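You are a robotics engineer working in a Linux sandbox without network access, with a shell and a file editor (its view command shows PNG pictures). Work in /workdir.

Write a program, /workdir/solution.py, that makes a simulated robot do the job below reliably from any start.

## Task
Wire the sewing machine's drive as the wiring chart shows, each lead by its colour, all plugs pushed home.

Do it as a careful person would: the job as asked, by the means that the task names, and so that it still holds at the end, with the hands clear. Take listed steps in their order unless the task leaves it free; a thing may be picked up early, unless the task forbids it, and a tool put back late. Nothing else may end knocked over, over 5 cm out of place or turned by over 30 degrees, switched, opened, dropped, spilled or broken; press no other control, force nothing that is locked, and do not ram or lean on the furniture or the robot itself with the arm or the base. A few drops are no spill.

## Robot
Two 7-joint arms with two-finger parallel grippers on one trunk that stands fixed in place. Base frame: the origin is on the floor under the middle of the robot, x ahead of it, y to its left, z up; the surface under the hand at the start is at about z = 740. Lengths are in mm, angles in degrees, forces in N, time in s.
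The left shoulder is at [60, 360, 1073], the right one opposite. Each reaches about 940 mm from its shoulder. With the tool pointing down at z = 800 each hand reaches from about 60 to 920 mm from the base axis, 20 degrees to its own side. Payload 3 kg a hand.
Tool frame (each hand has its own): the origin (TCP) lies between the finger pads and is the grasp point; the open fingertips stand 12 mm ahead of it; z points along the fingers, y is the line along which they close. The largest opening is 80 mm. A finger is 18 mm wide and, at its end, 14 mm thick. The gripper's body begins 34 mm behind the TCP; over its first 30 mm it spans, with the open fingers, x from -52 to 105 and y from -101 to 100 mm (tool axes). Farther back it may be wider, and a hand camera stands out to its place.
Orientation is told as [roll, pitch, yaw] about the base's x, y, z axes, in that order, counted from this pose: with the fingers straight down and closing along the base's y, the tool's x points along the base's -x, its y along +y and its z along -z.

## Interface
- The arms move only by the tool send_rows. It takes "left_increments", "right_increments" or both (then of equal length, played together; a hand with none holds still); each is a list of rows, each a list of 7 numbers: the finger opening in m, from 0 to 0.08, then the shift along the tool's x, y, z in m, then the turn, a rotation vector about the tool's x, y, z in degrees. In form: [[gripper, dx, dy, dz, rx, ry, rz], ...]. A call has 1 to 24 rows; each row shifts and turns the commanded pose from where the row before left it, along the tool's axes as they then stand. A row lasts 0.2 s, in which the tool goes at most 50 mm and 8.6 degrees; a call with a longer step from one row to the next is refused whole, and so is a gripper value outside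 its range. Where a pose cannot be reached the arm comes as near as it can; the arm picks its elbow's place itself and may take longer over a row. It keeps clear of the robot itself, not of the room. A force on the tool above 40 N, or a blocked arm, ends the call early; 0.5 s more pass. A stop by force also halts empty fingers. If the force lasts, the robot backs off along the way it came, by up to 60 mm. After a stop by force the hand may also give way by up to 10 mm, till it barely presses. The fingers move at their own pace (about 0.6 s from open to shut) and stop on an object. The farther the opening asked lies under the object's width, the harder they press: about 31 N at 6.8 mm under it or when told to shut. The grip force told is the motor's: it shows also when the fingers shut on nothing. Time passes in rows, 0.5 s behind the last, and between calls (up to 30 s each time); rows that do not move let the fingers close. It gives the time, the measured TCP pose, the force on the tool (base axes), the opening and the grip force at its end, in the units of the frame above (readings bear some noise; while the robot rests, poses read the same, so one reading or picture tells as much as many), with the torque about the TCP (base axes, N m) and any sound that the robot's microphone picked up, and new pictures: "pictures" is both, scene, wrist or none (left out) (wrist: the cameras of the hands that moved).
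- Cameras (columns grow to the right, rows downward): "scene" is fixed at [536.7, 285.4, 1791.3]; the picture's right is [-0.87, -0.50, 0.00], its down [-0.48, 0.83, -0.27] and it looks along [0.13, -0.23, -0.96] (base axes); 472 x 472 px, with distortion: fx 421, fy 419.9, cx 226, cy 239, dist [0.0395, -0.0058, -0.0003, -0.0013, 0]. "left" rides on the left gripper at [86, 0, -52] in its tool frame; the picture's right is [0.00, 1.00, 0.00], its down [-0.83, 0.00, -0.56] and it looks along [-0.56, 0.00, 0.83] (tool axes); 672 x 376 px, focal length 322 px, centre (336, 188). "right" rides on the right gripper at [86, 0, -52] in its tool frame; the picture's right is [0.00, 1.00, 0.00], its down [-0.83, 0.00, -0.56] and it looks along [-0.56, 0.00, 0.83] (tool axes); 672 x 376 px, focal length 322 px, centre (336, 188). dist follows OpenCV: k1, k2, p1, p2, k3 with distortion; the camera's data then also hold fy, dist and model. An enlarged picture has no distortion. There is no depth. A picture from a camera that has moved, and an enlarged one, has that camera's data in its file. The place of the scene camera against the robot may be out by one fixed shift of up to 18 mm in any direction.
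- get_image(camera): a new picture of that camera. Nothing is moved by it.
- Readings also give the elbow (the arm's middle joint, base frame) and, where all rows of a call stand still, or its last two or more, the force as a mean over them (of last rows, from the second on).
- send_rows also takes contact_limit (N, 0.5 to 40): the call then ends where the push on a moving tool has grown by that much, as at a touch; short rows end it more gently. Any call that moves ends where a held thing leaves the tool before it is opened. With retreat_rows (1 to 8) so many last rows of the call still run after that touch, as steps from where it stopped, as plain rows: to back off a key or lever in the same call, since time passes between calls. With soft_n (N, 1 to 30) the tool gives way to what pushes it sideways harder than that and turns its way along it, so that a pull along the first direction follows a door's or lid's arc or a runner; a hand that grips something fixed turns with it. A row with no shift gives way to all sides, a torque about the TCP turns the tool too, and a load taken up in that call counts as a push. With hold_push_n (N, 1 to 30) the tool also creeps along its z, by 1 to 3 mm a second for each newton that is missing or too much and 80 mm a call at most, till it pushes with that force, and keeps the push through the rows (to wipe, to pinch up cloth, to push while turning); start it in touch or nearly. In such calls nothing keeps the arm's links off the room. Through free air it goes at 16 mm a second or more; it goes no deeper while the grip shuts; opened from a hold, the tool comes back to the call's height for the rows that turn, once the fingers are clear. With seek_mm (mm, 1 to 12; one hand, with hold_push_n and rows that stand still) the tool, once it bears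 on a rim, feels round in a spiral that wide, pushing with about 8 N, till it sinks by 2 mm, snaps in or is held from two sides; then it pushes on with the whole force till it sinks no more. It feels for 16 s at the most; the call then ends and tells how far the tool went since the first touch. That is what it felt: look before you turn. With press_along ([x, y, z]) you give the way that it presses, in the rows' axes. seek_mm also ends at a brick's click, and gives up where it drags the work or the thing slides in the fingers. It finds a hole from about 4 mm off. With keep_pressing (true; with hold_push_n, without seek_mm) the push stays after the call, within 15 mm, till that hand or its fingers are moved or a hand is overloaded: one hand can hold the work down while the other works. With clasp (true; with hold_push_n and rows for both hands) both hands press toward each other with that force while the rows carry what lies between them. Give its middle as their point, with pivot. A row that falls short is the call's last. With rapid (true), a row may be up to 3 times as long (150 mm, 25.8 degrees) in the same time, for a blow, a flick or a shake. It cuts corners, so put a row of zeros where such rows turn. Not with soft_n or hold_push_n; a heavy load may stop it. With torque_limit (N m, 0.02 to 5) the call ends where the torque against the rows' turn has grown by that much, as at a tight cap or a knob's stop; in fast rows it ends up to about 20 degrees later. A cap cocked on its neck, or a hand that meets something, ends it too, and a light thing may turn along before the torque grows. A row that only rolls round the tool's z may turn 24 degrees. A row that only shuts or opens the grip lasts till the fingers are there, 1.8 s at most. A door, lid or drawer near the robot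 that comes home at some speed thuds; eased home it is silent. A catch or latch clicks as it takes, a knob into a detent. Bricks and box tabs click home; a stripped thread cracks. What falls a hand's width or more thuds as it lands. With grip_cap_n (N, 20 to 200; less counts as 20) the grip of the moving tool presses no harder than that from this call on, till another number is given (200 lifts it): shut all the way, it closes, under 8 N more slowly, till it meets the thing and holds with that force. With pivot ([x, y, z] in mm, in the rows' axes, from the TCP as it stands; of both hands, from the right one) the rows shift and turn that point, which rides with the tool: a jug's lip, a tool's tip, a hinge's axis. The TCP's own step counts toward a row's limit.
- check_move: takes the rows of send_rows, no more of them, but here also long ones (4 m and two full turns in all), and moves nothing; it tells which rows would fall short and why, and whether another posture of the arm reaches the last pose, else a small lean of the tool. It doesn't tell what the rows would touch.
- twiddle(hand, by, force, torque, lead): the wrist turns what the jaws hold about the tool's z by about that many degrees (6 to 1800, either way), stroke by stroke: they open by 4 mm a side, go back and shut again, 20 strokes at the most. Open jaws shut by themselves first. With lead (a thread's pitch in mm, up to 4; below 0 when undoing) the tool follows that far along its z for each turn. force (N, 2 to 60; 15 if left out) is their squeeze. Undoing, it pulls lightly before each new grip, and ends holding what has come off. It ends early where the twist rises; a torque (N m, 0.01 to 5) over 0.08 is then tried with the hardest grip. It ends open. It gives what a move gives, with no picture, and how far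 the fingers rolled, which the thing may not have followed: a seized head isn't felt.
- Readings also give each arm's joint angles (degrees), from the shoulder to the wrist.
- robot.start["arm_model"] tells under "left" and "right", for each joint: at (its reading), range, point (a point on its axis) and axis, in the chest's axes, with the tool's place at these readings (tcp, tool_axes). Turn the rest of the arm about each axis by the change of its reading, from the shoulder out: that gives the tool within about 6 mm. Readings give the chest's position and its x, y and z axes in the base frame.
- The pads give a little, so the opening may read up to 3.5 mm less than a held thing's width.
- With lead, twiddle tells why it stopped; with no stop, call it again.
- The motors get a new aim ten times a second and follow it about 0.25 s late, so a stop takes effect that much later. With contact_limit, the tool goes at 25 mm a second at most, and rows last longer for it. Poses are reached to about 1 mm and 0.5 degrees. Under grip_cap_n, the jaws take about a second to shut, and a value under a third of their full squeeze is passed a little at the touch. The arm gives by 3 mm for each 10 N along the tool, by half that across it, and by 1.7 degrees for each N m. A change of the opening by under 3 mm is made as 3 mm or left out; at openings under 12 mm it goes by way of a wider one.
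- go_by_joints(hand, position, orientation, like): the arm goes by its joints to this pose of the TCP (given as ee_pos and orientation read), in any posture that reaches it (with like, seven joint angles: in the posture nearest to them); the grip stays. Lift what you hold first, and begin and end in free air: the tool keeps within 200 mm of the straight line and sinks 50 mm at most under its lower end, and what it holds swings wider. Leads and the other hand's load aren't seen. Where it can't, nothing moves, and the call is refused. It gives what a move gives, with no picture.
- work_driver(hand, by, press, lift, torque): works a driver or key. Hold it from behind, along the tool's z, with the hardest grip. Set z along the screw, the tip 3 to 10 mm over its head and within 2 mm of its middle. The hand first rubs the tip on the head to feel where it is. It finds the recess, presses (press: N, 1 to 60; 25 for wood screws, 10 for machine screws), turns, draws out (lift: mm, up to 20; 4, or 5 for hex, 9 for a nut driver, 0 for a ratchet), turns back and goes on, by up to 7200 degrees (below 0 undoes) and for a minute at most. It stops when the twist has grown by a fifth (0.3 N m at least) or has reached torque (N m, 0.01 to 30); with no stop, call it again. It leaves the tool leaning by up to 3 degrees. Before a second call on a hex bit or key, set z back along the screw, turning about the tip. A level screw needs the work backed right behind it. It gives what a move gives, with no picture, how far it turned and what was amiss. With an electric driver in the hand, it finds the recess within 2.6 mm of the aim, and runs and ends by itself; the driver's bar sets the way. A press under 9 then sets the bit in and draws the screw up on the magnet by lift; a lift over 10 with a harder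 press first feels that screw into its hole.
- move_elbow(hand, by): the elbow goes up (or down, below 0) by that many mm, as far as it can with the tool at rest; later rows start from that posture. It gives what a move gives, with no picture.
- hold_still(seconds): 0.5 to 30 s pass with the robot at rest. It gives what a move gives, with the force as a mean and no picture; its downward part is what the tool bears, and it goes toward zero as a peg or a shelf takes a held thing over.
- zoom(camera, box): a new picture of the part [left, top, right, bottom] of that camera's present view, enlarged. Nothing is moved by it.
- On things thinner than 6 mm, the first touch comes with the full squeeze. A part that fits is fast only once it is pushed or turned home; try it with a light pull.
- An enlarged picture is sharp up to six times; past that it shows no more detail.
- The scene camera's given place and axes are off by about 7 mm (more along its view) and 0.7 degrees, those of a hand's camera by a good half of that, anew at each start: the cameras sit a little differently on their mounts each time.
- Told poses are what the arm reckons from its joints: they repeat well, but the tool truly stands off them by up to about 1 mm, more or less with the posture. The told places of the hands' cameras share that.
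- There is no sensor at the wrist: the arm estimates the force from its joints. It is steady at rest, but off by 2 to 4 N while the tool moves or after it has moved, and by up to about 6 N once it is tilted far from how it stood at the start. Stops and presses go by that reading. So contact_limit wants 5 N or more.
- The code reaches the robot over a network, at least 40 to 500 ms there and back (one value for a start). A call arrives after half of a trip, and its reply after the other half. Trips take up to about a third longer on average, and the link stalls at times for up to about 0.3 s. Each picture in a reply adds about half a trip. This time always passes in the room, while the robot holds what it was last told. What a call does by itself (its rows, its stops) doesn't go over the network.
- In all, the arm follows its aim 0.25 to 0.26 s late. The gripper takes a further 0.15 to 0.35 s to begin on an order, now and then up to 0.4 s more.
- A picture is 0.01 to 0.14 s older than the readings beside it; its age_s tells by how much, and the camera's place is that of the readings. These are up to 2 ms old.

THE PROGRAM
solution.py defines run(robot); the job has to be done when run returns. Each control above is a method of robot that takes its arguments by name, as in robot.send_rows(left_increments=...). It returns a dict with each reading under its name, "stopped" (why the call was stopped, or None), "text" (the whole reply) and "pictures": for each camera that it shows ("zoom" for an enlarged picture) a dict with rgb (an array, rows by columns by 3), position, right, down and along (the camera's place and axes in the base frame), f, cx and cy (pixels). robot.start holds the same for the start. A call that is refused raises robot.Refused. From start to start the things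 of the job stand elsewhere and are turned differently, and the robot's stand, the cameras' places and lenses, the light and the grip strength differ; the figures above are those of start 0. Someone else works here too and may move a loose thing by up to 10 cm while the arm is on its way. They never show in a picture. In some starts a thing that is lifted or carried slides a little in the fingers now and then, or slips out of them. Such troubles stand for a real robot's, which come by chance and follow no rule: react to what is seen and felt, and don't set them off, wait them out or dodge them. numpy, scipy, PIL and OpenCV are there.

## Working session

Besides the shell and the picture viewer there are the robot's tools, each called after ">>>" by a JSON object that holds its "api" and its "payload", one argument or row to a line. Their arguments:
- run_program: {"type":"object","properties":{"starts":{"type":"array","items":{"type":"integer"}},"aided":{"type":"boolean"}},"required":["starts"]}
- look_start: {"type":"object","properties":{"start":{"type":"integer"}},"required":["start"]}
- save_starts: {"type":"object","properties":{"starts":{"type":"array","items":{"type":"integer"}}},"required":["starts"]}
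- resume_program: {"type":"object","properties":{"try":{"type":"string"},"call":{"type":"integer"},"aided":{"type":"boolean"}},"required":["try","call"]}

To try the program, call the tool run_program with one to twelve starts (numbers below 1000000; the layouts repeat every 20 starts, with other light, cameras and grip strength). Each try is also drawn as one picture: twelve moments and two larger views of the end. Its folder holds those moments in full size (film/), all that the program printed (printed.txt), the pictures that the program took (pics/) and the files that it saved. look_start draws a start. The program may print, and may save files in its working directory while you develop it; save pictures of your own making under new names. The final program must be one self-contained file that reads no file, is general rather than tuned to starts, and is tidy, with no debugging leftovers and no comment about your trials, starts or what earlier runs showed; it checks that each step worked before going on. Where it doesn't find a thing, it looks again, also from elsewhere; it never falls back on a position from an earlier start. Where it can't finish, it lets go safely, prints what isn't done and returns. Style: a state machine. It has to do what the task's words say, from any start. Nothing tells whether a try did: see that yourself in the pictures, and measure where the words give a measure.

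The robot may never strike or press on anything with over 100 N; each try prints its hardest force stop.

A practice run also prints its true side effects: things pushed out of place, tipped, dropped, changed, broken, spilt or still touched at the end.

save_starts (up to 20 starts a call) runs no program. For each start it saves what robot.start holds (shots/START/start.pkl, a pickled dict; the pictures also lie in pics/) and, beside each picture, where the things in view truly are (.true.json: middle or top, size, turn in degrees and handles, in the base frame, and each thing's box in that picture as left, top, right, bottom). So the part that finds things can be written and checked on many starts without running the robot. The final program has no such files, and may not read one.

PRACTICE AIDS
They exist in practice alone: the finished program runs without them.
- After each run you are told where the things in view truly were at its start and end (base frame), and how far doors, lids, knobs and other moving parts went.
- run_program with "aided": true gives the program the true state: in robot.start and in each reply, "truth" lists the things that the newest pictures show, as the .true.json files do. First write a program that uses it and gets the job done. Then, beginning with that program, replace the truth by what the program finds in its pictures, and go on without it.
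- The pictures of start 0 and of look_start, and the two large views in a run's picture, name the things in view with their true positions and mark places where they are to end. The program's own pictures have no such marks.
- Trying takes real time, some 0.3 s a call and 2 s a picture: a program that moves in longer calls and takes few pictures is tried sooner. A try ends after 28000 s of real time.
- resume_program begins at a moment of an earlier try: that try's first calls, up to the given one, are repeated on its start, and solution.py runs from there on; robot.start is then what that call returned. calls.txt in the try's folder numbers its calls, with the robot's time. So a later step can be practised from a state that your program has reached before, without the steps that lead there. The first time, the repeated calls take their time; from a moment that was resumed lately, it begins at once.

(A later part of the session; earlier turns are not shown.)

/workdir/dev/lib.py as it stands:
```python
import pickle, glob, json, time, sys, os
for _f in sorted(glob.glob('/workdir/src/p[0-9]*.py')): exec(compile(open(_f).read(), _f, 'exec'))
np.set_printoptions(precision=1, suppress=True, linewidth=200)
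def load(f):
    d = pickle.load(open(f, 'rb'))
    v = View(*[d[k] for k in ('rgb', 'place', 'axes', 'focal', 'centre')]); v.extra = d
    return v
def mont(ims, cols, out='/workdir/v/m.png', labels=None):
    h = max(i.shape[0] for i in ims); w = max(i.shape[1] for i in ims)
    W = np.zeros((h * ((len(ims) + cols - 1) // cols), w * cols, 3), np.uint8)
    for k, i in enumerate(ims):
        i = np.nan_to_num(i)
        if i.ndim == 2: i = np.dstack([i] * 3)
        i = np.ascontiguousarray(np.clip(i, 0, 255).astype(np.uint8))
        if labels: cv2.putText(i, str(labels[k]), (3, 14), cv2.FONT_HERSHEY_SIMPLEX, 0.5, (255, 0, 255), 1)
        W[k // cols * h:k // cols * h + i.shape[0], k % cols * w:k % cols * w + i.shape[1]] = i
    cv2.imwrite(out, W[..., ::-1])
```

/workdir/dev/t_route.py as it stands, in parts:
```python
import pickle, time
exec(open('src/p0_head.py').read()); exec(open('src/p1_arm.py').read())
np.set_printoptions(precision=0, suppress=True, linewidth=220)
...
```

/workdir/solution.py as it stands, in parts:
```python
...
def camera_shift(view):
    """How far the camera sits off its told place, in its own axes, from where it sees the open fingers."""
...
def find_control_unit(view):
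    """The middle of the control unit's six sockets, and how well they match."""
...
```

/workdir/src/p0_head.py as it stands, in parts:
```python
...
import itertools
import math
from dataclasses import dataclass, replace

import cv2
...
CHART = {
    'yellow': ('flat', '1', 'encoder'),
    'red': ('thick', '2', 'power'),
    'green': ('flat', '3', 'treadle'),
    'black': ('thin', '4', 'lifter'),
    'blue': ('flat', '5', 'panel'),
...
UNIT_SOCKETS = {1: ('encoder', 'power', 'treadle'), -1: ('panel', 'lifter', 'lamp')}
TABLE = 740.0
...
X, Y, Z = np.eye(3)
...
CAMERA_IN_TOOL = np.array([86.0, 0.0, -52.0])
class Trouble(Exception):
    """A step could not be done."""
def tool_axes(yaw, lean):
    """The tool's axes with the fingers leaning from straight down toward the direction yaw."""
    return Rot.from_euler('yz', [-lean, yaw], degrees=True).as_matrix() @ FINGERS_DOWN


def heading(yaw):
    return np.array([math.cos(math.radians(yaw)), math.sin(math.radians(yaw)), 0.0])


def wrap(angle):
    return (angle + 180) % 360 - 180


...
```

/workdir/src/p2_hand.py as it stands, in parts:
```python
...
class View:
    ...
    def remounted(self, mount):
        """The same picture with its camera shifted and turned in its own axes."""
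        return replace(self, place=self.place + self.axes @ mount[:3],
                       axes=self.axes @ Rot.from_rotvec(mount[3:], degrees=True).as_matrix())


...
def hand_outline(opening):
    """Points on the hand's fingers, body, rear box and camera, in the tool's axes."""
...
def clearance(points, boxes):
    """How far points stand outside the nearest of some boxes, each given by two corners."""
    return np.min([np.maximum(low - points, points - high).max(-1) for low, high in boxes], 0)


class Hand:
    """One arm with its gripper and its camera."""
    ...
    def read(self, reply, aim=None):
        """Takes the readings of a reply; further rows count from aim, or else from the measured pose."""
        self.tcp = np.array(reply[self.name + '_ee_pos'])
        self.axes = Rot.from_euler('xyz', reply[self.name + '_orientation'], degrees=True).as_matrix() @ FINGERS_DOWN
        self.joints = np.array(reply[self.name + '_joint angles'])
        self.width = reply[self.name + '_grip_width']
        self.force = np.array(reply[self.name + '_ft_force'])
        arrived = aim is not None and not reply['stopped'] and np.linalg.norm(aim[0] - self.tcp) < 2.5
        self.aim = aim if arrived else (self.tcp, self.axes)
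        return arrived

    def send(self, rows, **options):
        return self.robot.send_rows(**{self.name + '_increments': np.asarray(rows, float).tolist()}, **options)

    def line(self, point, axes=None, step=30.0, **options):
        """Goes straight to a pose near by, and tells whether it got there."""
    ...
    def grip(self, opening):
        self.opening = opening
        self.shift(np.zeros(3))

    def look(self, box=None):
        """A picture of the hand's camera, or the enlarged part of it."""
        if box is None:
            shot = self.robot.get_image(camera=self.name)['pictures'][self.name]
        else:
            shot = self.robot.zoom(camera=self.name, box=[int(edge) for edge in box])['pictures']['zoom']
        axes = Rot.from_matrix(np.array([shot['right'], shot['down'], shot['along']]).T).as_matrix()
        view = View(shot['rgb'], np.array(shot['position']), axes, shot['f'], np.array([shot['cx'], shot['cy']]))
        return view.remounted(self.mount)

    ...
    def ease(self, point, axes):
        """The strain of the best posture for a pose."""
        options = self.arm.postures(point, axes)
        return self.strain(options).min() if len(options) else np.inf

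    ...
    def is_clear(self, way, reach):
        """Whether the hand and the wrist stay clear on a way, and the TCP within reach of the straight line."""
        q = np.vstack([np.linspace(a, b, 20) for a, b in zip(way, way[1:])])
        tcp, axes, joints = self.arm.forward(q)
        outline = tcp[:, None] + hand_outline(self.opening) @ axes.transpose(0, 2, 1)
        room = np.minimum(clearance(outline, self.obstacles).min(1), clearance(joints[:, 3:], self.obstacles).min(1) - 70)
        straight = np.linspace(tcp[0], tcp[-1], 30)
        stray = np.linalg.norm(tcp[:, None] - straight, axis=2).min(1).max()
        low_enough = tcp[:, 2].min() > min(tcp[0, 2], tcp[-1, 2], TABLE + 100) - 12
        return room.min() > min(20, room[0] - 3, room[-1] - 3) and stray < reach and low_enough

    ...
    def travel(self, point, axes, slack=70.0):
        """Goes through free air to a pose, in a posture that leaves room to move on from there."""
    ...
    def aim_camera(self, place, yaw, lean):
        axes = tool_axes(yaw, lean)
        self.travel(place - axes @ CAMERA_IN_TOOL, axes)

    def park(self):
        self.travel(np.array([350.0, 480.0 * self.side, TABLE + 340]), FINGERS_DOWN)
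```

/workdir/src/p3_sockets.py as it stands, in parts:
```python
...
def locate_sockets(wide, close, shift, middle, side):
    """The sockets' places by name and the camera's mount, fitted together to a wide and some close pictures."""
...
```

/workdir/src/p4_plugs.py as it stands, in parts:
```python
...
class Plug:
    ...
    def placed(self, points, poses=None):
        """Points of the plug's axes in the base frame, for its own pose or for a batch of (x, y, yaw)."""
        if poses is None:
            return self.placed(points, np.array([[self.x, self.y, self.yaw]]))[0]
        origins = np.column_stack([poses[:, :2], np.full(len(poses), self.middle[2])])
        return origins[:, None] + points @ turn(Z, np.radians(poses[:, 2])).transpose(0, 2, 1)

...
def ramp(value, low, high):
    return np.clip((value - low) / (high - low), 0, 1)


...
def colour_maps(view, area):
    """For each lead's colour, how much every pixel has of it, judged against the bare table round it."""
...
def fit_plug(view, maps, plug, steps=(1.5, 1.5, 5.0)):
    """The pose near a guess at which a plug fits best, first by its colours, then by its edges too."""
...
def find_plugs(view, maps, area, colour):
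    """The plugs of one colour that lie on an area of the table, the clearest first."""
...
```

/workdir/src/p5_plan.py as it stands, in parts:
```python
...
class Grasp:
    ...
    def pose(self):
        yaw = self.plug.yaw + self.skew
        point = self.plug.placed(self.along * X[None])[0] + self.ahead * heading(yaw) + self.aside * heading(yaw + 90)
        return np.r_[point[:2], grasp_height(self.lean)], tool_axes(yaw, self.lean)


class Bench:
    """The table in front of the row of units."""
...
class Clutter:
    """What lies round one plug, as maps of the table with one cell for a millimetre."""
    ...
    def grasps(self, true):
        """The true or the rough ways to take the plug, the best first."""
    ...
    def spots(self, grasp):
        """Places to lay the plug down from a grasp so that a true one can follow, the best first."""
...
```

View /workdir/start0/pics/000_scene.png

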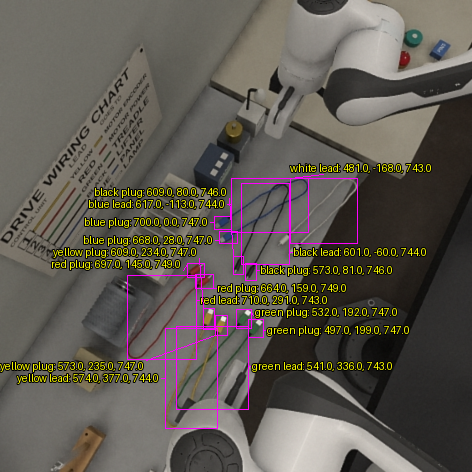

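```bash
cd /workdir && cat dev/e6.py dev/e7.py; ls runs/009_start3 runs/008_start0; cat runs/009_start3/printed.txt | head -40; cat runs/008_start0/printed.txt | head -40
python -c "
exec(open('dev/lib.py').read())
mont([load(f'runs/011_start{k}/{n}_over.pkl').rgb for k,n in ((0,'l'),(0,'r'),(3,'l'),(3,'r'))],2)"
```

```text
def goj(b, h, p, R, like):
    t0 = b.last['t']
    try:
        b.last = b.r.go_by_joints(hand=h, position=[float(v) for v in p], orientation=[float(v) for v in R2rpy(R)], like=[float(v) for v in like])
    except b.r.Refused as e:
        print('refused', e); return
    b.cmd[h] = (np.array(p, float), R)
    print('goj', np.round(like), '->', b.last[h + '_joint angles'], 'dt %.1f' % (b.last['t'] - t0)); brief(b.last, h)
def run(robot):
    b = Bot(robot); h = 'right'; a = Arm(robot.start, h)
    p = np.array([580, -100, 860.]); R = toolR(0, 30)
    q = a.postures(p, R); q = q[(q[:, 1] > 0) & (np.abs(q[:, 2]) < 50)]
    for j7 in (40, 60, 90, 110, -60):
        k = np.argmin(np.abs(q[:, 6] - j7) + 0.01 * np.abs(q[:, 2]))
        goj(b, h, p, R, q[k])
        b.move(h, p + [0, 0, -50], R, step=25)
        b.move(h, p, R, step=25)
    b.move(h, p, R, n=20)
    goj(b, h, [350, -500, 1100], toolR(0, 0), [0, 0, 0, 130, 0, 50, 0])
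    h = 'left'
    b.move(h, [560, 480, 1100], toolR(0, 0))
    r = robot.get_image(camera='left'); 
    for t in r['truth']: print({k: v for k, v in t.items() if k != 'box'})
    b.pic(h, 'f1')
    b.move(h, [560, 450, 950], toolR(20, 40))
    b.pic(h, 'f2')
    b.move(h, [560, 150, 1000], toolR(0, 40))
    b.pic(h, 'f3')
    b.move(h, [560, 480, 1100], toolR(0, 0))
    h = 'right'
    b.move(h, [560, -250, 1000], toolR(0, 0))
    b.pic(h, 'f4')
    b.move(h, [600, -350, 950], toolR(20, 40))
    b.pic(h, 'f5')
    b.move(h, [600, -100, 950], toolR(-20, 40))
    b.pic(h, 'f6')
def run(robot):
    np.set_printoptions(precision=2, suppress=True, linewidth=200)
    b = Bot(robot); h = 'left'; b.verbose = False
    def show(tag, s, p):
        R = rpy2R(s[h + '_orientation'])
        print(tag, s[h + '_ee_pos'], s[h + '_orientation'], p['position'], R.T @ (p['position'] - s[h + '_ee_pos']), R.T @ p['along'] * 10, s[h + '_joint angles'])
    for k, tgt in enumerate([[560, 300, 900], [560, 300, 890], [560, 300, 880], [560, 300, 890], [560, 300, 900], [561, 300, 900], [562, 300, 900]]):
        s = b.move(h, tgt, toolR(0, 0), pictures='wrist')
        show('move', s, s['pictures'][h])
        r = robot.get_image(camera=h)
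        if k == 0: print(r.keys())
        show(' img', s, r['pictures'][h])
        s = robot.hold_still(seconds=2)
        r = robot.get_image(camera=h)
        show('hold', s, r['pictures'][h])
runs/008_start0:
calls.txt
f1.pkl
f1.png
f2.pkl
f2.png
f3.pkl
f3.png
f4.pkl
f4.png
f5.pkl
f5.png
f6.pkl
f6.png
film
film.png
pics
printed.txt
solution.py

runs/009_start3:
calls.txt
film
film.png
pics
printed.txt
solution.py
move [560.1, 299.8, 900.5] [0.1, 0.1, 0.0] [473.1 299.8 953.3] [ 87.09   0.09 -52.65] [-5.62 -0.02  8.27] [2.1, 8.4, 4.7, 136.5, -1.3, 35.3, 7.8]
dict_keys(['stopped', 'text', 'taken', 'pictures'])
 img [560.1, 299.8, 900.5] [0.1, 0.1, 0.0] [473.3 299.9 953.2] [ 86.89   0.19 -52.55] [-5.62 -0.02  8.27] [2.1, 8.4, 4.7, 136.5, -1.3, 35.3, 7.8]
hold [560.2, 300.0, 900.3] [0.0, 0.0, 0.0] [473.3 300.1 953.1] [ 86.9   0.1 -52.8] [-5.61 -0.01  8.28] [2.0, 8.4, 4.7, 136.5, -1.2, 35.2, 7.7]
move [560.4, 300.0, 890.5] [0.0, 0.0, 0.0] [473.4 299.9 942.9] [ 87.   -0.1 -52.4] [-5.61 -0.02  8.28] [2.1, 9.7, 4.7, 136.6, -1.4, 33.8, 7.9]
 img [560.4, 300.0, 890.5] [0.0, 0.0, 0.0] [473.5 299.9 942.8] [ 86.9  -0.1 -52.3] [-5.61 -0.02  8.28] [2.1, 9.7, 4.7, 136.6, -1.4, 33.8, 7.9]
hold [560.4, 300.1, 890.4] [0.0, 0.0, 0.0] [473.4 299.9 942.8] [ 87.   -0.2 -52.4] [-5.61 -0.02  8.28] [2.1, 9.6, 4.7, 136.6, -1.4, 33.8, 7.9]
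move [560.3, 299.7, 880.3] [0.0, 0.0, 0.0] [473.3 300.1 932.9] [ 87.    0.4 -52.6] [-5.62 -0.02  8.28] [2.1, 11.0, 4.6, 136.7, -1.6, 32.4, 8.0]
 img [560.3, 299.7, 880.3] [0.0, 0.0, 0.0] [473.4 300.1 932.8] [ 86.9   0.4 -52.5] [-5.61 -0.02  8.28] [2.1, 11.0, 4.6, 136.7, -1.6, 32.4, 8.0]
hold [560.3, 299.7, 880.1] [0.0, 0.0, 0.0] [473.3 300.1 932.7] [ 87.    0.4 -52.6] [-5.61 -0.02  8.28] [2.1, 11.0, 4.6, 136.7, -1.6, 32.4, 8.0]
move [560.4, 300.2, 889.6] [0.0, 0.0, 0.0] [473.1 300.  942. ] [ 87.3  -0.2 -52.4] [-5.61 -0.02  8.28] [2.1, 9.7, 4.7, 136.7, -1.4, 33.7, 7.9]
 img [560.4, 300.2, 889.6] [0.0, 0.0, 0.0] [472.9 300.  942.1] [ 87.5  -0.2 -52.5] [-5.61 -0.01  8.28] [2.1, 9.7, 4.7, 136.7, -1.4, 33.7, 7.9]
hold [560.4, 300.2, 889.8] [0.0, 0.0, 0.0] [473.1 299.9 942.1] [ 87.3  -0.3 -52.3] [-5.61 -0.02  8.28] [2.1, 9.7, 4.7, 136.6, -1.4, 33.7, 7.9]
move [560.2, 300.1, 899.9] [0.0, 0.0, 0.0] [473.1 300.1 952.3] [ 87.1   0.  -52.4] [-5.61 -0.02  8.28] [2.0, 8.4, 4.7, 136.6, -1.2, 35.1, 7.7]
 img [560.2, 300.1, 899.9] [0.0, 0.0, 0.0] [473.  300.1 952.4] [ 87.2   0.  -52.5] [-5.61 -0.02  8.28] [2.0, 8.4, 4.7, 136.6, -1.2, 35.1, 7.7]
hold [560.2, 300.1, 899.8] [0.0, 0.0, 0.0] [473.2 300.1 952.3] [ 87.    0.  -52.5] [-5.61 -0.02  8.28] [2.0, 8.4, 4.7, 136.5, -1.2, 35.1, 7.7]
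move [561.0, 299.6, 899.8] [0.0, 0.0, 0.0] [473.9 299.5 952.4] [ 87.1  -0.1 -52.6] [-5.61 -0.02  8.28] [2.1, 8.5, 4.7, 136.3, -1.2, 35.2, 7.7]
 img [561.0, 299.6, 899.8] [0.0, 0.0, 0.0] [473.9 299.5 952.4] [ 87.1  -0.1 -52.6] [-5.61 -0.02  8.28] [2.1, 8.5, 4.7, 136.3, -1.2, 35.2, 7.7]
hold [561.0, 299.7, 899.8] [0.0, 0.0, 0.0] [473.9 299.6 952.5] [ 87.1  -0.1 -52.7] [-5.61 -0.02  8.28] [2.1, 8.5, 4.7, 136.3, -1.2, 35.2, 7.7]
move [562.4, 300.5, 899.9] [0.0, 0.0, 0.0] [475.1 300.4 952.3] [ 87.3  -0.1 -52.4] [-5.61 -0.02  8.28] [2.0, 8.7, 4.7, 136.1, -1.2, 35.3, 7.6]
 img [562.4, 300.5, 899.9] [0.0, 0.0, 0.0] [475.1 300.4 952.3] [ 87.3  -0.1 -52.4] [-5.61 -0.02  8.28] [2.0, 8.7, 4.7, 136.1, -1.2, 35.3, 7.6]
hold [562.3, 300.4, 900.0] [0.0, 0.0, 0.0] [475.1 300.3 952.3] [ 87.2  -0.1 -52.3] [-5.61 -0.02  8.28] [2.0, 8.7, 4.7, 136.1, -1.2, 35.3, 7.7]
goj [ 68.  29. -39. 137.  -2.  -4.  39.] -> [68.3, 28.4, -39.0, 136.5, -1.5, -4.0, 38.5] dt 2.5
    None [580.1, -100.1, 860.1] [0.1, -29.8, -0.3] F [0.0, 1.7, -2.8] T [-0.02, 0.05, -0.12] w 79.9 0.1 t 2.5 []
right move [ 580. -100.  810.] -> [579.4 -99.9 809.7] ang err 0.33 F [0.2, 1.3, -2.3] w 79.9 J [62.7, 35.8, -32.7, 134.3, -0.3, -9.5, 39.8] t 3.5
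right move [ 580. -100.  860.] -> [ 580.2 -100.4  859.9] ang err 0.33 F [-0.7, 1.1, -2.5] w 79.9 J [68.3, 28.4, -38.9, 136.5, -0.7, -3.9, 37.8] t 4.6
goj [ 64.  27. -40. 135. -29.  -3.  61.] -> [64.5, 27.5, -39.5, 135.1, -27.0, -3.3, 59.5] dt 1.5
    None [580.2, -99.6, 860.2] [-0.1, -30.0, 0.2] F [-1.1, 1.5, -2.6] T [0.04, 0.08, -0.09] w 79.9 0.1 t 6.1 []
right move [ 580. -100.  810.] -> [ 580.3 -100.3  809.7] ang err 0.10 F [-1.9, 1.2, -1.6] w 79.9 J [62.7, 36.2, -37.3, 133.1, -24.7, -9.5, 61.0] t 7.2
right move [ 580. -100.  860.] -> [580.  -99.6 860.5] ang err 0.20 F [0.4, 1.9, -1.8] w 79.9 J [64.7, 27.4, -39.5, 135.3, -25.8, -3.4, 58.4] t 8.3
goj [ 44.  23. -23. 129. -67.   4.  91.] -> [44.5, 23.5, -23.2, 129.4, -65.9, 3.5, 90.6] dt 1.7
    None [580.3, -100.1, 860.2] [0.2, -29.9, -0.3] F [0.4, 1.7, -1.6] T [0.06, 0.14, -0.23] w 79.9 0.1 t 10.0 []
right move [ 580. -100.  810.] -> [579.9 -99.3 810.5] ang err 0.22 F [-0.2, 2.0, -2.4] w 79.9 J [54.6, 34.7, -34.7, 124.8, -73.5, -5.1, 104.2] t 11.2
right move [ 580. -100.  860.] -> [ 579.2 -100.2  859.9] ang err 0.28 F [1.2, 0.7, -1.6] w 79.9 J [45.9, 23.6, -24.5, 129.8, -64.7, 3.0, 89.7] t 12.3
goj [ 12.  22.  10. 127. -82.  14.  99.] -> [12.6, 22.4, 10.0, 127.3, -81.2, 14.5, 98.4] dt 1.9
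    None [579.7, -100.1, 859.8] [-0.2, -29.8, -0.1] F [-0.5, 1.9, -3.0] T [-0.01, 0.02, -0.05] w 79.9 0.1 t 14.2 []
right move [ 580. -100.  810.] -> [580.2 -99.6 810.1] ang err 0.28 F [-0.4, 0.7, -2.3] w 79.9 J [15.0, 29.8, 7.3, 122.9, -93.5, 13.9, 110.7] t 15.2
right move [ 580. -100.  860.] -> [ 579.8 -100.1  860.2] ang err 0.40 F [0.8, 2.8, -3.2] w 79.9 J [13.0, 22.3, 9.6, 127.4, -80.6, 14.3, 97.9] t 16.3
goj [ 20.  35.  23. 112. 104. -32. -77.] -> [20.7, 34.8, 22.9, 112.3, 104.3, -31.4, -76.6] dt 5.3
    None [579.9, -99.6, 860.1] [0.1, -30.1, -0.2] F [-0.2, 1.5, -2.1] T [0.02, 0.09, -0.01] w 79.9 0.0 t 21.6 []
right move [ 580. -100.  810.] -> [ 580.1 -100.2  810. ] ang err 0.28 F [-0.3, 1.3, -2.0] w 79.9 J [34.4, 38.2, 7.8, 114.5, 96.9, -23.6, -62.9] t 22.8
right move [ 580. -100.  860.] -> [ 579.8 -100.6  860.3] ang err 0.20 F [-0.1, 1.9, -2.2] w 79.9 J [26.2, 33.7, 16.4, 111.8, 108.8, -28.8, -79.2] t 23.9
right move [ 580. -100.  860.] -> [ 579.7 -100.5  860.1] ang err 0.20 F [-0.1, 2.0, -2.1] w 79.9 J [26.1, 33.7, 16.5, 111.8, 108.9, -28.7, -79.3] t 28.6
goj [  0   0   0 130   0  50   0] -> [-25.3, -43.0, -0.5, 152.9, -0.2, 70.2, -25.6] dt 3.7
    None [349.3, -499.8, 1100.2] [0.2, 0.0, 0.0] F [0.4, 1.5, -1.1] T [-0.06, 0.2, 0.12] w 79.9 0.0 t 32.3 []
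left move [ 560  480 1100] -> [ 559.7  480.5 1100.1] ang err 0.14 F [-3.0, 0.0, 0.6] w 79.9 J [-7.8, -6.9, -5.6, 122.1, -0.6, 64.9, -13.1] t 33.6
{'name': 'red lead', 'centre': [710.0, 291.0, 743.0], 'corners': [[673.0, 181.0, 749.0], [706.0, 167.0, 749.0], [737.0, 397.0, 742.0], [712.0, 401.0, 742.0]], 'top_z': 749.0}
{'name': 'red plug', 'centre': [697.0, 145.0, 749.0], 'size': [18.0, 18.0, 51.0], 'yaw': -23.0, 'tilt': 90, 'foot_top_z': [740.0, 758.0]}
{'name': 'red plug', 'centre': [664.0, 159.0, 749.0], 'size': [18.0, 18.0, 51.0], 'yaw': -23.0, 'tilt': 90, 'foot_top_z': [739.0, 759.0]}
{'name': 'yellow lead', 'centre': [574.0, 377.0, 744.0], 'corners': [[548.0, 483.0, 743.0], [571.0, 258.0, 747.0], [606.0, 258.0, 747.0], [575.0, 482.0, 742.0]], 'top_z': 747.0}
{'name': 'yellow plug', 'centre': [609.0, 234.0, 747.0], 'size': [17.0, 14.0, 51.0], 'yaw': 8.0, 'tilt': 90, 'foot_top_z': [740.0, 754.0]}
{'name': 'yellow plug', 'centre': [573.0, 235.0, 747.0], 'size': [17.0, 14.0, 51.0], 'yaw': 5.0, 'tilt': 90, 'foot_top_z': [740.0, 754.0]}
{'name': 'green lead', 'centre': [541.0, 336.0, 743.0], 'corners': [[501.0, 222.0, 747.0], [536.0, 215.0, 747.0], [575.0, 439.0, 742.0], [549.0, 440.0, 742.0]], 'top_z': 747.0}
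{'name': 'green plug', 'centre': [532.0, 192.0, 747.0], 'size': [17.0, 14.0, 51.0], 'yaw': -9.0, 'tilt': 90, 'foot_top_z': [740.0, 754.0]}
{'name': 'green plug', 'centre': [497.0, 199.0, 747.0], 'size': [17.0, 14.0, 51.0], 'yaw': -9.0, 'tilt': 90, 'foot_top_z': [740.0, 754.0]}
{'name': 'blue lead', 'centre': [617.0, -113.0, 744.0], 'corners': [[550.0, -197.0, 742.0], [574.0, -213.0, 742.0], [690.0, -22.0, 747.0], [657.0, 7.0, 747.0]], 'top_z': 747.0}
{'name': 'blue plug', 'centre': [700.0, 0.0, 747.0], 'size': [17.0, 14.0, 51.0], 'yaw': -24.0, 'tilt': 90, 'foot_top_z': [740.0, 754.0]}
{'name': 'blue plug', 'centre': [668.0, 28.0, 747.0], 'size': [17.0, 14.0, 51.0], 'yaw': -28.0, 'tilt': 90, 'foot_top_z': [740.0, 754.0]}
{'name': 'black lead', 'centre': [601.0, -60.0, 744.0], 'corners': [[574.0, 59.0, 746.0], [597.0, -168.0, 751.0], [626.0, -161.0, 745.0], [611.0, 59.0, 746.0]], 'top_z': 751.0}
{'name': 'black plug', 'centre': [609.0, 80.0, 746.0], 'size': [13.0, 13.0, 48.0], 'yaw': 6.0, 'tilt': 90, 'foot_top_z': [739.0, 754.0]}
{'name': 'black plug', 'centre': [573.0, 81.0, 746.0], 'size': [13.0, 13.0, 48.0], 'yaw': 1.0, 'tilt': 90, 'foot_top_z': [739.0, 754.0]}
{'name': 'white lead', 'centre': [481.0, -168.0, 743.0], 'corners': [[437.0, -265.0, 742.0], [467.0, -274.0, 742.0], [532.0, -58.0, 746.0], [497.0, -48.0, 746.0]], 'top_z': 746.0}
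```

View /workdir/v/m.png

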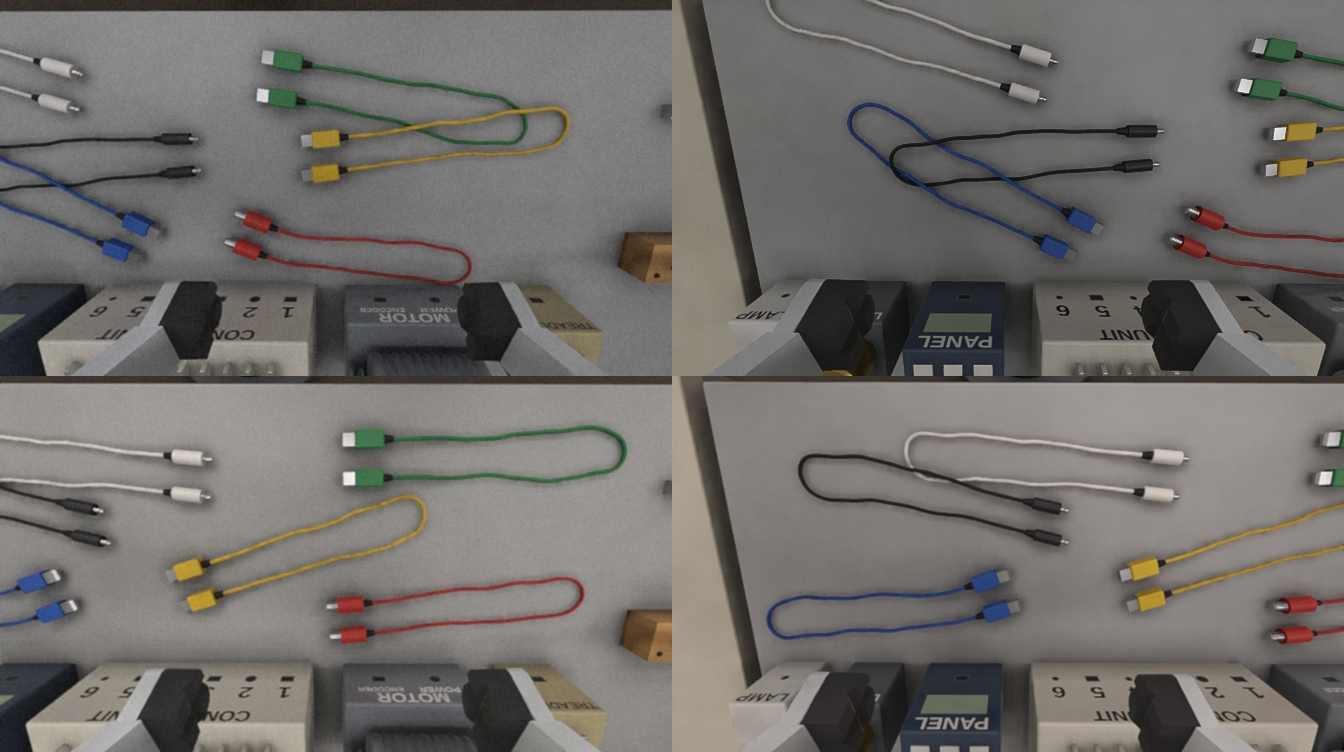

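```bash
cd /workdir && python - <<'EOF'
import re
s=open('src/p2_hand.py').read()
s=s.replace("""        self.force = np.array(reply[self.name + '_ft_force'])
""","""        self.force = np.array(reply[self.name + '_ft_force'])
        self.snapped = 'snap' in reply['text'].partition('heard')[2].partition('\\n')[0]
""")
s=s.replace("""    def look(self, box=None):""","""    def press(self, force, **options):
        \"\"\"Pushes toward the units with a steady force.\"\"\"
        rows = [[self.opening / 1000, 0, 0, 0, 0, 0, 0]] * 6
        self.read(self.send(rows, hold_push_n=force, press_along=(X @ self.aim[1]).tolist(), **options))

    def look(self, box=None):""")
s=s.replace("""        straight = np.linspace(tcp[0], tcp[-1], 30)
        stray = np.linalg.norm(tcp[:, None] - straight, axis=2).min(1).max()
""","""        ends = np.stack([tcp, tcp + axes @ CAMERA_IN_TOOL], 1)
        stray = np.linalg.norm(ends[:, None] - np.linspace(ends[0], ends[-1], 30), axis=3).min(1).max()
""")
s=s.replace("and the TCP within reach of the straight line","and the TCP and the camera within reach of straight lines")
open('src/p2_hand.py','w').write(s)
s=open('src/p0_head.py').read()
s=s.replace("import math\n","import math\nfrom collections import Counter\n")
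open('src/p0_head.py','w').write(s)
EOF
cat > src/p6_job.py <<'EOF'
HOVER = 60.0
SEEN = 0.48


class Side:
    """One hand's share of the job: the leads that run to the units on its side."""

    def __init__(self, robot, name):
        self.hand = Hand(robot, name)
        self.leads = {colour: (unit, control) for colour, (_, control, unit) in CHART.items()
                      if unit in UNIT_SOCKETS[self.hand.side]}
        self.sockets = self.bench = None
        self.seated = set()

    def vacant(self, colour):
        return [name for name in self.leads[colour] if name not in self.seated]


class Job:
    """The state machine. Each state is a method that does one step, checks it and returns the next state."""

    def __init__(self, robot):
        self.robot = robot
        self.sides = [Side(robot, 'left'), Side(robot, 'right')]
        self.turns = list(self.sides)
        self.setbacks = Counter()
        self.side = self.sides[1]
        self.grasp = self.spot = self.socket = self.home = None
        self.plugs, self.overview, self.maps = [], None, None

    @property
    def hand(self):
        return self.side.hand

    def run(self):
        state = self.change_hands
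        while state is not None:
            try:
                state = state()
            except (Trouble, self.robot.Refused) as trouble:
                print(f'{state.__name__}: {trouble}')
                self.setbacks[self.hand.name] += 1
                state = self.recover if sum(self.setbacks.values()) < 12 else None

    def change_hands(self):
        self.hand.park()
        if not self.turns:
            return None
        self.side = self.turns.pop(0)
        return self.look if self.side.sockets else self.survey

    def survey(self):
        """Finds this side's sockets, and how the hand's camera sits."""
        hand = self.hand
        hand.aim_camera(np.array([330.0, 60.0 * hand.side, TABLE + 200]), 0, 25)
        wide = hand.look()
        shift, _ = camera_shift(wide)
        middle, match = find_control_unit(wide.remounted(np.r_[shift, 0, 0, 0]))
        if match < 0.3:
            raise Trouble('the control unit is not seen')
        hand.obstacles = Bench(middle).obstacles
        close = []
        for aside in (60, 210, 340):
            hand.aim_camera(middle + [-170, aside * hand.side, 55], 0, 30)
            close.append(hand.look())
        self.side.sockets, hand.mount = locate_sockets(wide, close, shift, middle, hand.side)
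        self.side.bench = Bench(np.mean([self.side.sockets[number] for number in '123456'], 0))
        hand.obstacles = self.side.bench.obstacles
        return self.look

    def look(self):
        """Finds the loose plugs from above and chooses one, with the way to take it."""
        side, bench = self.side, self.side.bench
        if not any(side.vacant(colour) for colour in side.leads):
            return self.check
        self.hand.aim_camera(np.array([bench.face - 200, bench.middle + 150 * self.hand.side, TABLE + 370]), 0, -21)
        self.overview = self.hand.look()
        self.maps = colour_maps(self.overview, bench.area)
        self.plugs = []
        for colour in CHART:
            found = [plug for plug in find_plugs(self.overview, self.maps, bench.area, colour)
                     if plug.match > SEEN and plug.placed(20 * X[None])[0, 0] < bench.face]
            self.plugs += found[:len(side.vacant(colour)) if colour in side.leads else 2]
        plans = [plan for plug in self.plugs if plug.colour in side.leads for plan in [self.plan(plug)] if plan]
        if not plans:
            raise Trouble('no plug is seen that can be taken')
        _, self.grasp, self.spot = min(plans, key=lambda plan: plan[0])
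        return self.approach

    def plan(self, plug):
        """The best way to take a plug: its rank, the grasp, and where to lay the plug if the grasp is rough."""
        bench = self.side.bench
        clutter = Clutter(bench, self.overview, self.maps, self.plugs, plug)
        rank = 3 * len(self.side.vacant(plug.colour)) + 8 * ramp(bench.face - plug.x, 90, 130) + 4 * self.setbacks[plug.colour]
        for grasp in clutter.grasps(True)[:1]:
            if self.hand.ease(*grasp.pose()) < 6:
                return rank + grasp.cost, grasp, None
        for grasp in clutter.grasps(False)[:60:6]:
            if self.hand.ease(*grasp.pose()) < 6:
                for spot in clutter.spots(grasp):
                    if self.hand.ease(*replace(grasp, plug=spot).pose()) < 6:
                        return rank + 3 + grasp.cost, grasp, spot
        return None

    def above(self, grasp):
        """A pose over a grasp that keeps well off the units."""
        point, axes = grasp.pose()
        room = clearance(point + hand_outline(60) @ axes.T, self.side.bench.obstacles[1:]).min()
        return point + HOVER * Z - max(0, 20 - room) * X, axes

    def approach(self):
        """Looks at the chosen plug from close by, and fits the grasp to what it sees."""
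        hand, bench, chosen = self.hand, self.side.bench, self.grasp
        hand.travel(*self.above(chosen))
        hand.grip(chosen.opening)
        view = hand.look()
        maps = colour_maps(view, chosen.plug.middle[:2] + [[-90], [90]])
        plug = fit_plug(view, maps, chosen.plug)
        if plug.match < 0.35:
            raise Trouble(f'the {plug.colour} plug is not where it was')
        plugs = [plug]
        for other in self.plugs:
            if other is not chosen.plug:
                near = np.linalg.norm(other.middle - plug.middle) < 55
                closer = fit_plug(view, maps, other) if near else other
                plugs.append(closer if closer.match > SEEN else other)
        options = Clutter(bench, self.overview, self.maps, plugs, plug).grasps(chosen.true)
        options = [grasp for grasp in options if abs(wrap(grasp.skew - chosen.skew)) < 25]
        if not options:
            self.setbacks[plug.colour] += 1
            raise Trouble(f'there is no room to take the {plug.colour} plug')
        self.grasp = options[0]
        return self.take

    def take(self):
        """Lowers the fingers round the plug and shuts them."""
        hand, grasp, plug = self.hand, self.grasp, self.grasp.plug
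        point, axes = grasp.pose()
        hand.opening = grasp.opening
        hand.line(point + 40 * Z, axes, step=10)
        hand.line(point + 20 * Z, axes, step=10)
        hand.line(point, axes, step=4, contact_limit=8)
        if np.linalg.norm(hand.tcp - point) > 3.5:
            self.setbacks[plug.colour] += 1
            raise Trouble(f'the fingers met something at the {plug.colour} plug')
        hand.grip(0)
        if not (abs(hand.width - plug.width + 0.9) < 1.3 if grasp.true else hand.width > 1.5):
            self.setbacks[plug.colour] += 1
            raise Trouble(f'the {plug.colour} plug is not held as it should be')
        if not grasp.true:
            return self.lay_down
        self.socket = self.side.vacant(plug.colour)[0]
        behind = BODY_END + (plug.middle - hand.tcp) @ heading(plug.yaw)
        self.home = self.side.sockets[self.socket] + [-behind, 0, hand.tcp[2] - plug.middle[2]]
        return self.carry

    def lay_down(self):
        """Moves a roughly held plug to where a true grasp has room."""
        hand = self.hand
        point, axes = replace(self.grasp, plug=self.spot).pose()
        hand.shift([-6, 0, 22], step=10)
        hand.line(point + 22 * Z, axes, step=12)
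        hand.line(point + 1.0 * Z, axes, step=5, contact_limit=6)
        hand.grip(min(80, hand.width + 10))
        hand.shift(HOVER * Z, step=15)
        return self.look

    def carry(self):
        """Brings the plug in front of its socket."""
        hand, plug = self.hand, self.grasp.plug
        tip, axes = TIP_LENGTHS[plug.kind], tool_axes(0, self.grasp.lean)
        hand.shift(HOVER * Z - 15 * X * (self.side.bench.face - plug.x < 130), step=12)
        hand.travel(self.home + [-tip - 30, 0, 35], axes, slack=35)
        hand.line(self.home + [-tip - 8, 0, 25], axes, step=10)
        hand.line(self.home + [-tip - 4, 0, 0], axes, step=5, contact_limit=10)
        if abs(hand.width - plug.width + 0.9) > 1.5:
            raise Trouble(f'the {plug.colour} plug has slipped')
        return self.insert

    def insert(self):
        hand, plug = self.hand, self.grasp.plug
        hand.press(22, seek_mm=5)
        if not hand.snapped:
            hand.press(30)
        if hand.snapped or hand.tcp[0] > self.home[0] - 2:
            self.side.seated.add(self.socket)
        else:
            self.setbacks[plug.colour] += 1
            hand.shift(-40 * X, step=8)
            hand.shift(-24 * Z, step=5, contact_limit=6)
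        hand.grip(plug.width + 7)
        hand.shift([-6, 0, 45], step=10)
        hand.shift([-30, 0, 20], step=15)
        return self.look

    def check(self):
        bench = self.side.bench
        self.hand.aim_camera(np.array([bench.face - 200, bench.middle + 150 * self.hand.side, TABLE + 370]), 0, -21)
        self.hand.look()
        return self.change_hands

    def recover(self):
        hand = self.hand
        if hand.opening < hand.width + 3:
            hand.grip(min(80, hand.width + 8))
        if hand.tcp[2] < TABLE + 75:
            hand.shift([-5, 0, HOVER], step=15)
        return self.look if self.side.sockets else self.survey


def run(robot):
    Job(robot).run()
EOF
cat > dev/dbg.py <<'EOF'


import pickle, time, builtins, traceback
np.set_printoptions(precision=1, suppress=True, linewidth=200)
_log = open('log.txt', 'w'); _n = [0]; _T = [0.0]; _job = [None]; _state = ['']; _calls = [0]
def log(*a): builtins.print('%6.1f c%d' % (_T[0], _calls[0]), *a, file=_log, flush=True)
def print(*a): log('PRINT', *a); builtins.print('%d' % _T[0], *a)
def _plug(p): return p and '%s(%.1f %.1f %.0f m%.2f)' % (p.colour, p.x, p.y, p.yaw, p.match)
def _g(g): return g and '%s al%.0f ah%.0f as%.1f sk%.0f ln%.0f op%.0f %s c%.1f' % (_plug(g.plug), g.along, g.ahead, g.aside, g.skew, g.lean, g.opening, 'TRUE' if g.true else 'rough', g.cost)
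class _Robot:
    def __init__(s, r): s.r = r; s.start = r.start; s.Refused = r.Refused; s.truth = None
    def __getattr__(s, name):
        def call(**kw):
            try: rep = getattr(s.r, name)(**kw)
            except s.Refused as e: _calls[0] += 1; log('   REFUSED', name, e); raise
            _calls[0] += 1
            _T[0] = rep.get('t', _T[0]); s.truth = rep.get('truth')
            h = kw.get('hand') or ('left' if 'left_increments' in kw else 'right')
            if h + '_ee_pos' in rep:
                opt = {k: v for k, v in kw.items() if k in ('contact_limit', 'hold_push_n', 'seek_mm', 'seconds')}
                extra = [l for l in rep['text'].split('\n') if l and not l.startswith(('t:', 'left_', 'right_', 'chest'))]
                log('   ', name[:4], h[0], opt or '', rep[h + '_ee_pos'], rep[h + '_orientation'], 'F', rep[h + '_ft_force'], 'w', rep[h + '_grip_width'], rep[h + '_finger_force'], 'J', np.round(rep[h + '_joint angles']).astype(int), '|'.join(extra)[:400])
            return rep
        return call
def keep(name, view, **extra):
    _n[0] += 1
    j = _job[0]
    d = dict(view.__dict__, truth=j.robot.truth, tcp=j.hand.tcp, tool=j.hand.axes, width=j.hand.width, sockets=j.side.sockets, seated=set(j.side.seated), socket=j.socket,
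             plug=j.grasp and dict(j.grasp.plug.__dict__), hand=j.hand.name, mount=j.hand.mount, **extra)
    pickle.dump(d, open('%03d_%s.pkl' % (_n[0], name), 'wb')); log('    pic %03d_%s' % (_n[0], name))
_look = Hand.look
def _look2(self, *a, **k):
    v = _look(self, *a, **k); keep(_state[0], v); return v
Hand.look = _look2
EXTRA_AFTER = ()
def _wrap(name):
    f = getattr(Job, name)
    def g(self):
        _state[0] = name; log('STATE', name, self.hand.name); t = time.process_time()
        r = f(self)
        if name == 'look': log('  plugs', *[_plug(p) for p in self.plugs])
        if name in ('look', 'approach'): log('  grasp', _g(self.grasp), 'spot', _plug(self.spot), 'cpu %.1f' % (time.process_time() - t))
        if name == 'survey': log('  sockets', self.side.sockets, self.hand.mount)
        if name == 'take' and self.grasp.true: log('  home', self.socket, self.home)
        if name in EXTRA_AFTER: _state[0] = 'after_' + name; self.hand.look()
        return r
    g.__name__ = name; setattr(Job, name, g)
for _s in ('change_hands survey look approach take lay_down carry insert press_home inspect check recover finish put_back topple').split():
    if hasattr(Job, _s): _wrap(_s)
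def run(robot):
    j = _job[0] = Job(_Robot(robot))
    try: j.run()
    except Exception: log(traceback.format_exc()); raise
    builtins.print('END t=%d' % _T[0], [sorted(s.seated) for s in j.sides], dict(j.setbacks))
EOF
cat > b.sh <<'EOF'
#!/bin/bash
cd /workdir
if [ "$1" = final ]; then cat src/p[0-9]*.py > solution.py; else cat src/p[0-9]*.py dev/dbg.py > solution.py; for x in "$@"; do echo "$x" >> solution.py; done; fi
python -m py_compile solution.py && wc -l solution.py
EOF
chmod +x b.sh; ./b.sh "EXTRA_AFTER=('take','carry','insert')"; grep -rh -i "heard" runs/*/printed.txt | head -5; python -c "
import pickle;d=pickle.load(open('shots/0/start.pkl','rb'));print(d.keys());print(d['text'][:300])"
```

```text
989 solution.py
    stopped in row 6 (left hand): it sank and bears again, or is held from two sides; the commanded pose is now the measured one [723.8, 197.6, 782.5] [0.0, -28.0, 0.3] F [-2.3, -0.8, 0.2] T [-0.06, -0.3, 0.01] w 16.2 31.3 t 17.6 ['the left tool went since the first touch: [11.9, -1.1, 1.4]', 'heard: snap', 'stopped in row 6 (left hand): it sank and bears again, or is held from two sides; the commanded pose is now the measured one']
dict_keys(['stopped', 'text', 't', 'left_ee_pos', 'left_orientation', 'left_ft_force', 'left_ft_torque', 'left_grip_width', 'left_finger_force', 'left_joint angles', 'left_elbow', 'right_ee_pos', 'right_orientation', 'right_ft_force', 'right_ft_torque', 'right_grip_width', 'right_finger_force', 'right_joint angles', 'right_elbow', 'chest position', 'chest axes', 'pictures', 'arm_model'])
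t: 0.0
left_ee_pos: [497.2, 384.4, 1076.6]
left_orientation: [0.0, 0.0, 0.0]
left_ft_force: [0.0, 0.0, 0.0]
left_ft_torque: [0.0, 0.0, 0.0]
left_grip_width: 79.9
left_finger_force: 0.2
left_joint angles: [-3.8, -19.1, 0.6, 138.3, 0.2, 60.8, -3.4]
left_elbow: [35.0, 356.9, 1399.1]
right_ee_pos: [652.
```

>>> {"api": "run_program", "payload": {
  "starts": [0,1,2,3],
  "aided": true
}}

```text
start 0: the program ran to its end; ended at 651 s after 380 calls; force stops 0; side effects: none; picture: runs/012_start0/film.png
truly, at the start (base frame, mm): red lead middle [710.0, 291.0, 743.0]; red plug middle [697.0, 145.0, 749.0], turned -23.0 degrees; red plug middle [664.0, 159.0, 749.0], turned -23.0 degrees; yellow lead middle [574.0, 377.0, 744.0]; yellow plug middle [609.0, 234.0, 747.0], turned 8.0 degrees; yellow plug middle [573.0, 235.0, 747.0], turned 5.0 degrees; green lead middle [541.0, 336.0, 743.0]; green plug middle [532.0, 192.0, 747.0], turned -9.0 degrees; green plug middle [497.0, 199.0, 747.0], turned -9.0 degrees; blue lead middle [617.0, -113.0, 744.0]; blue plug middle [700.0, 0.0, 747.0], turned -24.0 degrees; blue plug middle [668.0, 28.0, 747.0], turned -28.0 degrees; black lead middle [601.0, -60.0, 744.0]; black plug middle [609.0, 80.0, 746.0], turned 6.0 degrees; black plug middle [573.0, 81.0, 746.0], turned 1.0 degrees; white lead middle [481.0, -168.0, 743.0]
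truly, at the end (base frame, mm): red lead middle [602.0, 260.0, 759.0]; red plug middle [732.0, 355.0, 774.0], turned 90.0 degrees; red plug middle [732.0, 159.0, 774.0], turned 91.0 degrees; yellow lead middle [608.0, 294.0, 751.0]; yellow plug middle [732.0, 295.0, 774.0], turned 89.0 degrees; yellow plug middle [732.0, 198.0, 774.0], turned 89.0 degrees; green lead middle [654.0, 292.0, 755.0]; green plug middle [732.0, 120.0, 774.0], turned 89.0 degrees; green plug middle [732.0, 465.0, 774.0], turned 91.0 degrees; blue lead middle [614.0, -67.0, 754.0]; blue plug middle [732.0, 41.0, 774.0], turned -88.0 degrees; blue plug middle [732.0, -97.0, 774.0], turned -90.0 degrees; black lead middle [611.0, -56.0, 755.0]; black plug middle [731.0, -197.0, 774.0], turned -91.0 degrees; black plug middle [730.0, 80.0, 774.0], turned -88.0 degrees; white lead middle [611.0, -141.0, 758.0]
174 approach: there is no room to take the red plug
187 approach: there is no room to take the red plug
END t=651 [['1', '2', '3', 'encoder', 'power', 'treadle'], ['4', '5', '6', 'lamp', 'lifter', 'panel']] {'red': 2, 'left': 2}

start 1: the program ran to its end; ended at 709 s after 363 calls; force stops 0; side effects: none; picture: runs/012_start1/film.png
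truly, at the start (base frame, mm): red lead middle [582.0, 222.0, 748.0]; red plug middle [653.0, 98.0, 749.0], turned 21.0 degrees; red plug middle [619.0, 85.0, 749.0], turned 21.0 degrees; yellow lead middle [586.0, 392.0, 743.0]; yellow plug middle [546.0, 254.0, 747.0], turned -23.0 degrees; yellow plug middle [513.0, 268.0, 747.0], turned -23.0 degrees; green lead middle [480.0, 262.0, 743.0]; green plug middle [548.0, 134.0, 747.0], turned 14.0 degrees; green plug middle [513.0, 125.0, 747.0], turned 14.0 degrees; blue lead middle [651.0, -171.0, 743.0]; blue plug middle [642.0, -27.0, 747.0], turned 11.0 degrees; blue plug middle [607.0, -34.0, 747.0], turned 11.0 degrees; black lead middle [549.0, -153.0, 743.0]; black plug middle [564.0, -12.0, 746.0], turned 1.0 degrees; black plug middle [528.0, -12.0, 746.0], turned 1.0 degrees; white lead middle [450.0, -227.0, 743.0]
truly, at the end (base frame, mm): red lead middle [562.0, 264.0, 758.0]; red plug middle [682.0, 159.0, 774.0], turned 89.0 degrees; red plug middle [682.0, 355.0, 774.0], turned 91.0 degrees; yellow lead middle [547.0, 250.0, 757.0]; yellow plug middle [682.0, 198.0, 775.0], turned 90.0 degrees; yellow plug middle [682.0, 295.0, 774.0], turned 91.0 degrees; green lead middle [598.0, 291.0, 754.0]; green plug middle [682.0, 120.0, 774.0], turned 88.0 degrees; green plug middle [682.0, 465.0, 774.0], turned 91.0 degrees; blue lead middle [606.0, -80.0, 751.0]; blue plug middle [678.0, 76.0, 747.0], turned -28.0 degrees; blue plug middle [682.0, -97.0, 774.0], turned -90.0 degrees; black lead middle [574.0, -67.0, 755.0]; black plug middle [681.0, 80.0, 774.0], turned -90.0 degrees; black plug middle [680.0, -198.0, 773.0], turned -91.0 degrees; white lead middle [561.0, -145.0, 753.0]
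655 look: no plug is seen that can be taken
660 look: no plug is seen that can be taken
665 look: no plug is seen that can be taken
670 look: no plug is seen that can be taken
675 look: no plug is seen that can be taken
679 look: no plug is seen that can be taken
685 look: no plug is seen that can be taken
689 look: no plug is seen that can be taken
694 look: no plug is seen that can be taken
698 look: no plug is seen that can be taken
703 look: no plug is seen that can be taken
707 look: no plug is seen that can be taken
END t=707 [['1', '2', '3', 'encoder', 'power', 'treadle'], ['4', '6', 'lamp', 'lifter', 'panel']] {'right': 12}

start 2: the program ran to its end; ended at 721 s after 381 calls; force stops 0; side effects: none; picture: runs/012_start2/film.png
truly, at the start (base frame, mm): red lead middle [691.0, 337.0, 743.0]; red plug middle [681.0, 193.0, 749.0], turned -11.0 degrees; red plug middle [645.0, 200.0, 749.0], turned -11.0 degrees; yellow lead middle [527.0, 310.0, 743.0]; yellow plug middle [573.0, 182.0, 747.0], turned 2.0 degrees; yellow plug middle [544.0, 162.0, 747.0], turned 20.0 degrees; green lead middle [501.0, 427.0, 745.0]; green plug middle [515.0, 290.0, 747.0], turned -2.0 degrees; green plug middle [487.0, 278.0, 747.0], turned 1.0 degrees; blue lead middle [631.0, -158.0, 743.0]; blue plug middle [666.0, -18.0, 747.0], turned -7.0 degrees; blue plug middle [631.0, -14.0, 747.0], turned -7.0 degrees; black lead middle [573.0, -32.0, 743.0]; black plug middle [662.0, 79.0, 746.0], turned -28.0 degrees; black plug middle [631.0, 97.0, 746.0], turned -34.0 degrees; white lead middle [526.0, -119.0, 744.0]
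truly, at the end (base frame, mm): red lead middle [624.0, 304.0, 755.0]; red plug middle [732.0, 209.0, 774.0], turned 90.0 degrees; red plug middle [732.0, 405.0, 774.0], turned 90.0 degrees; yellow lead middle [615.0, 353.0, 757.0]; yellow plug middle [732.0, 346.0, 774.0], turned 90.0 degrees; yellow plug middle [732.0, 248.0, 774.0], turned 89.0 degrees; green lead middle [647.0, 355.0, 762.0]; green plug middle [732.0, 515.0, 774.0], turned 91.0 degrees; green plug middle [732.0, 170.0, 774.0], turned -91.0 degrees; blue lead middle [607.0, 5.0, 752.0]; blue plug middle [732.0, 92.0, 774.0], turned -90.0 degrees; blue plug middle [732.0, -46.0, 774.0], turned -90.0 degrees; black lead middle [609.0, -8.0, 753.0]; black plug middle [731.0, -147.0, 774.0], turned -91.0 degrees; black plug middle [726.0, 130.0, 773.0], turned -89.0 degrees; white lead middle [633.0, -92.0, 758.0]
99 take: the fingers met something at the yellow plug
197 approach: there is no room to take the green plug
END t=721 [['1', '2', '3', 'encoder', 'power', 'treadle'], ['4', '5', '6', 'lamp', 'lifter', 'panel']] {'yellow': 1, 'left': 2, 'green': 1}

start 3: the program ran to its end; ended at 335 s after 214 calls; force stops 2, the hardest at 314 N; side effects: none; picture: runs/012_start3/film.png
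truly, at the start (base frame, mm): red lead middle [573.0, 408.0, 743.0]; red plug middle [606.0, 267.0, 749.0], turned 6.0 degrees; red plug middle [570.0, 264.0, 749.0], turned 6.0 degrees; yellow lead middle [505.0, 235.0, 743.0]; yellow plug middle [565.0, 104.0, 747.0], turned 17.0 degrees; yellow plug middle [531.0, 93.0, 747.0], turned 17.0 degrees; green lead middle [415.0, 423.0, 743.0]; green plug middle [437.0, 280.0, 747.0], turned 1.0 degrees; green plug middle [401.0, 279.0, 747.0], turned 1.0 degrees; blue lead middle [585.0, -205.0, 743.0]; blue plug middle [578.0, -59.0, 747.0], turned 19.0 degrees; blue plug middle [544.0, -70.0, 747.0], turned 19.0 degrees; black lead middle [451.0, -147.0, 744.0]; black plug middle [498.0, -8.0, 746.0], turned -14.0 degrees; black plug middle [465.0, -10.0, 746.0], turned -12.0 degrees; white lead middle [423.0, -38.0, 743.0]
truly, at the end (base frame, mm): red lead middle [561.0, 415.0, 748.0]; red plug middle [607.0, 265.0, 749.0], turned 12.0 degrees; red plug middle [632.0, 355.0, 774.0], turned 90.0 degrees; yellow lead middle [493.0, 238.0, 749.0]; yellow plug middle [632.0, 198.0, 774.0], turned 89.0 degrees; yellow plug middle [621.0, 295.0, 762.0], turned 91.0 degrees; green lead middle [547.0, 293.0, 760.0]; green plug middle [632.0, 120.0, 774.0], turned 89.0 degrees; blue lead middle [585.0, -205.0, 743.0]; blue plug middle [578.0, -59.0, 747.0], turned 19.0 degrees; blue plug middle [544.0, -70.0, 747.0], turned 19.0 degrees; black lead middle [451.0, -147.0, 744.0]; black plug middle [498.0, -8.0, 746.0], turned -14.0 degrees; white lead middle [423.0, -38.0, 743.0]; square mast middle [600.0, 605.0, 856.0], turned -90.0 degrees; spindle middle [600.0, 660.0, 793.0], turned -90.0 degrees
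167 take: the fingers met something at the red plug
256 take: the fingers met something at the red plug
276 take: the fingers met something at the red plug
296 take: the fingers met something at the red plug
315 take: the fingers met something at the red plug
334 take: the fingers met something at the red plug
END t=334 [['1', '3', 'encoder', 'power', 'treadle'], []] {'red': 6, 'left': 6}
```

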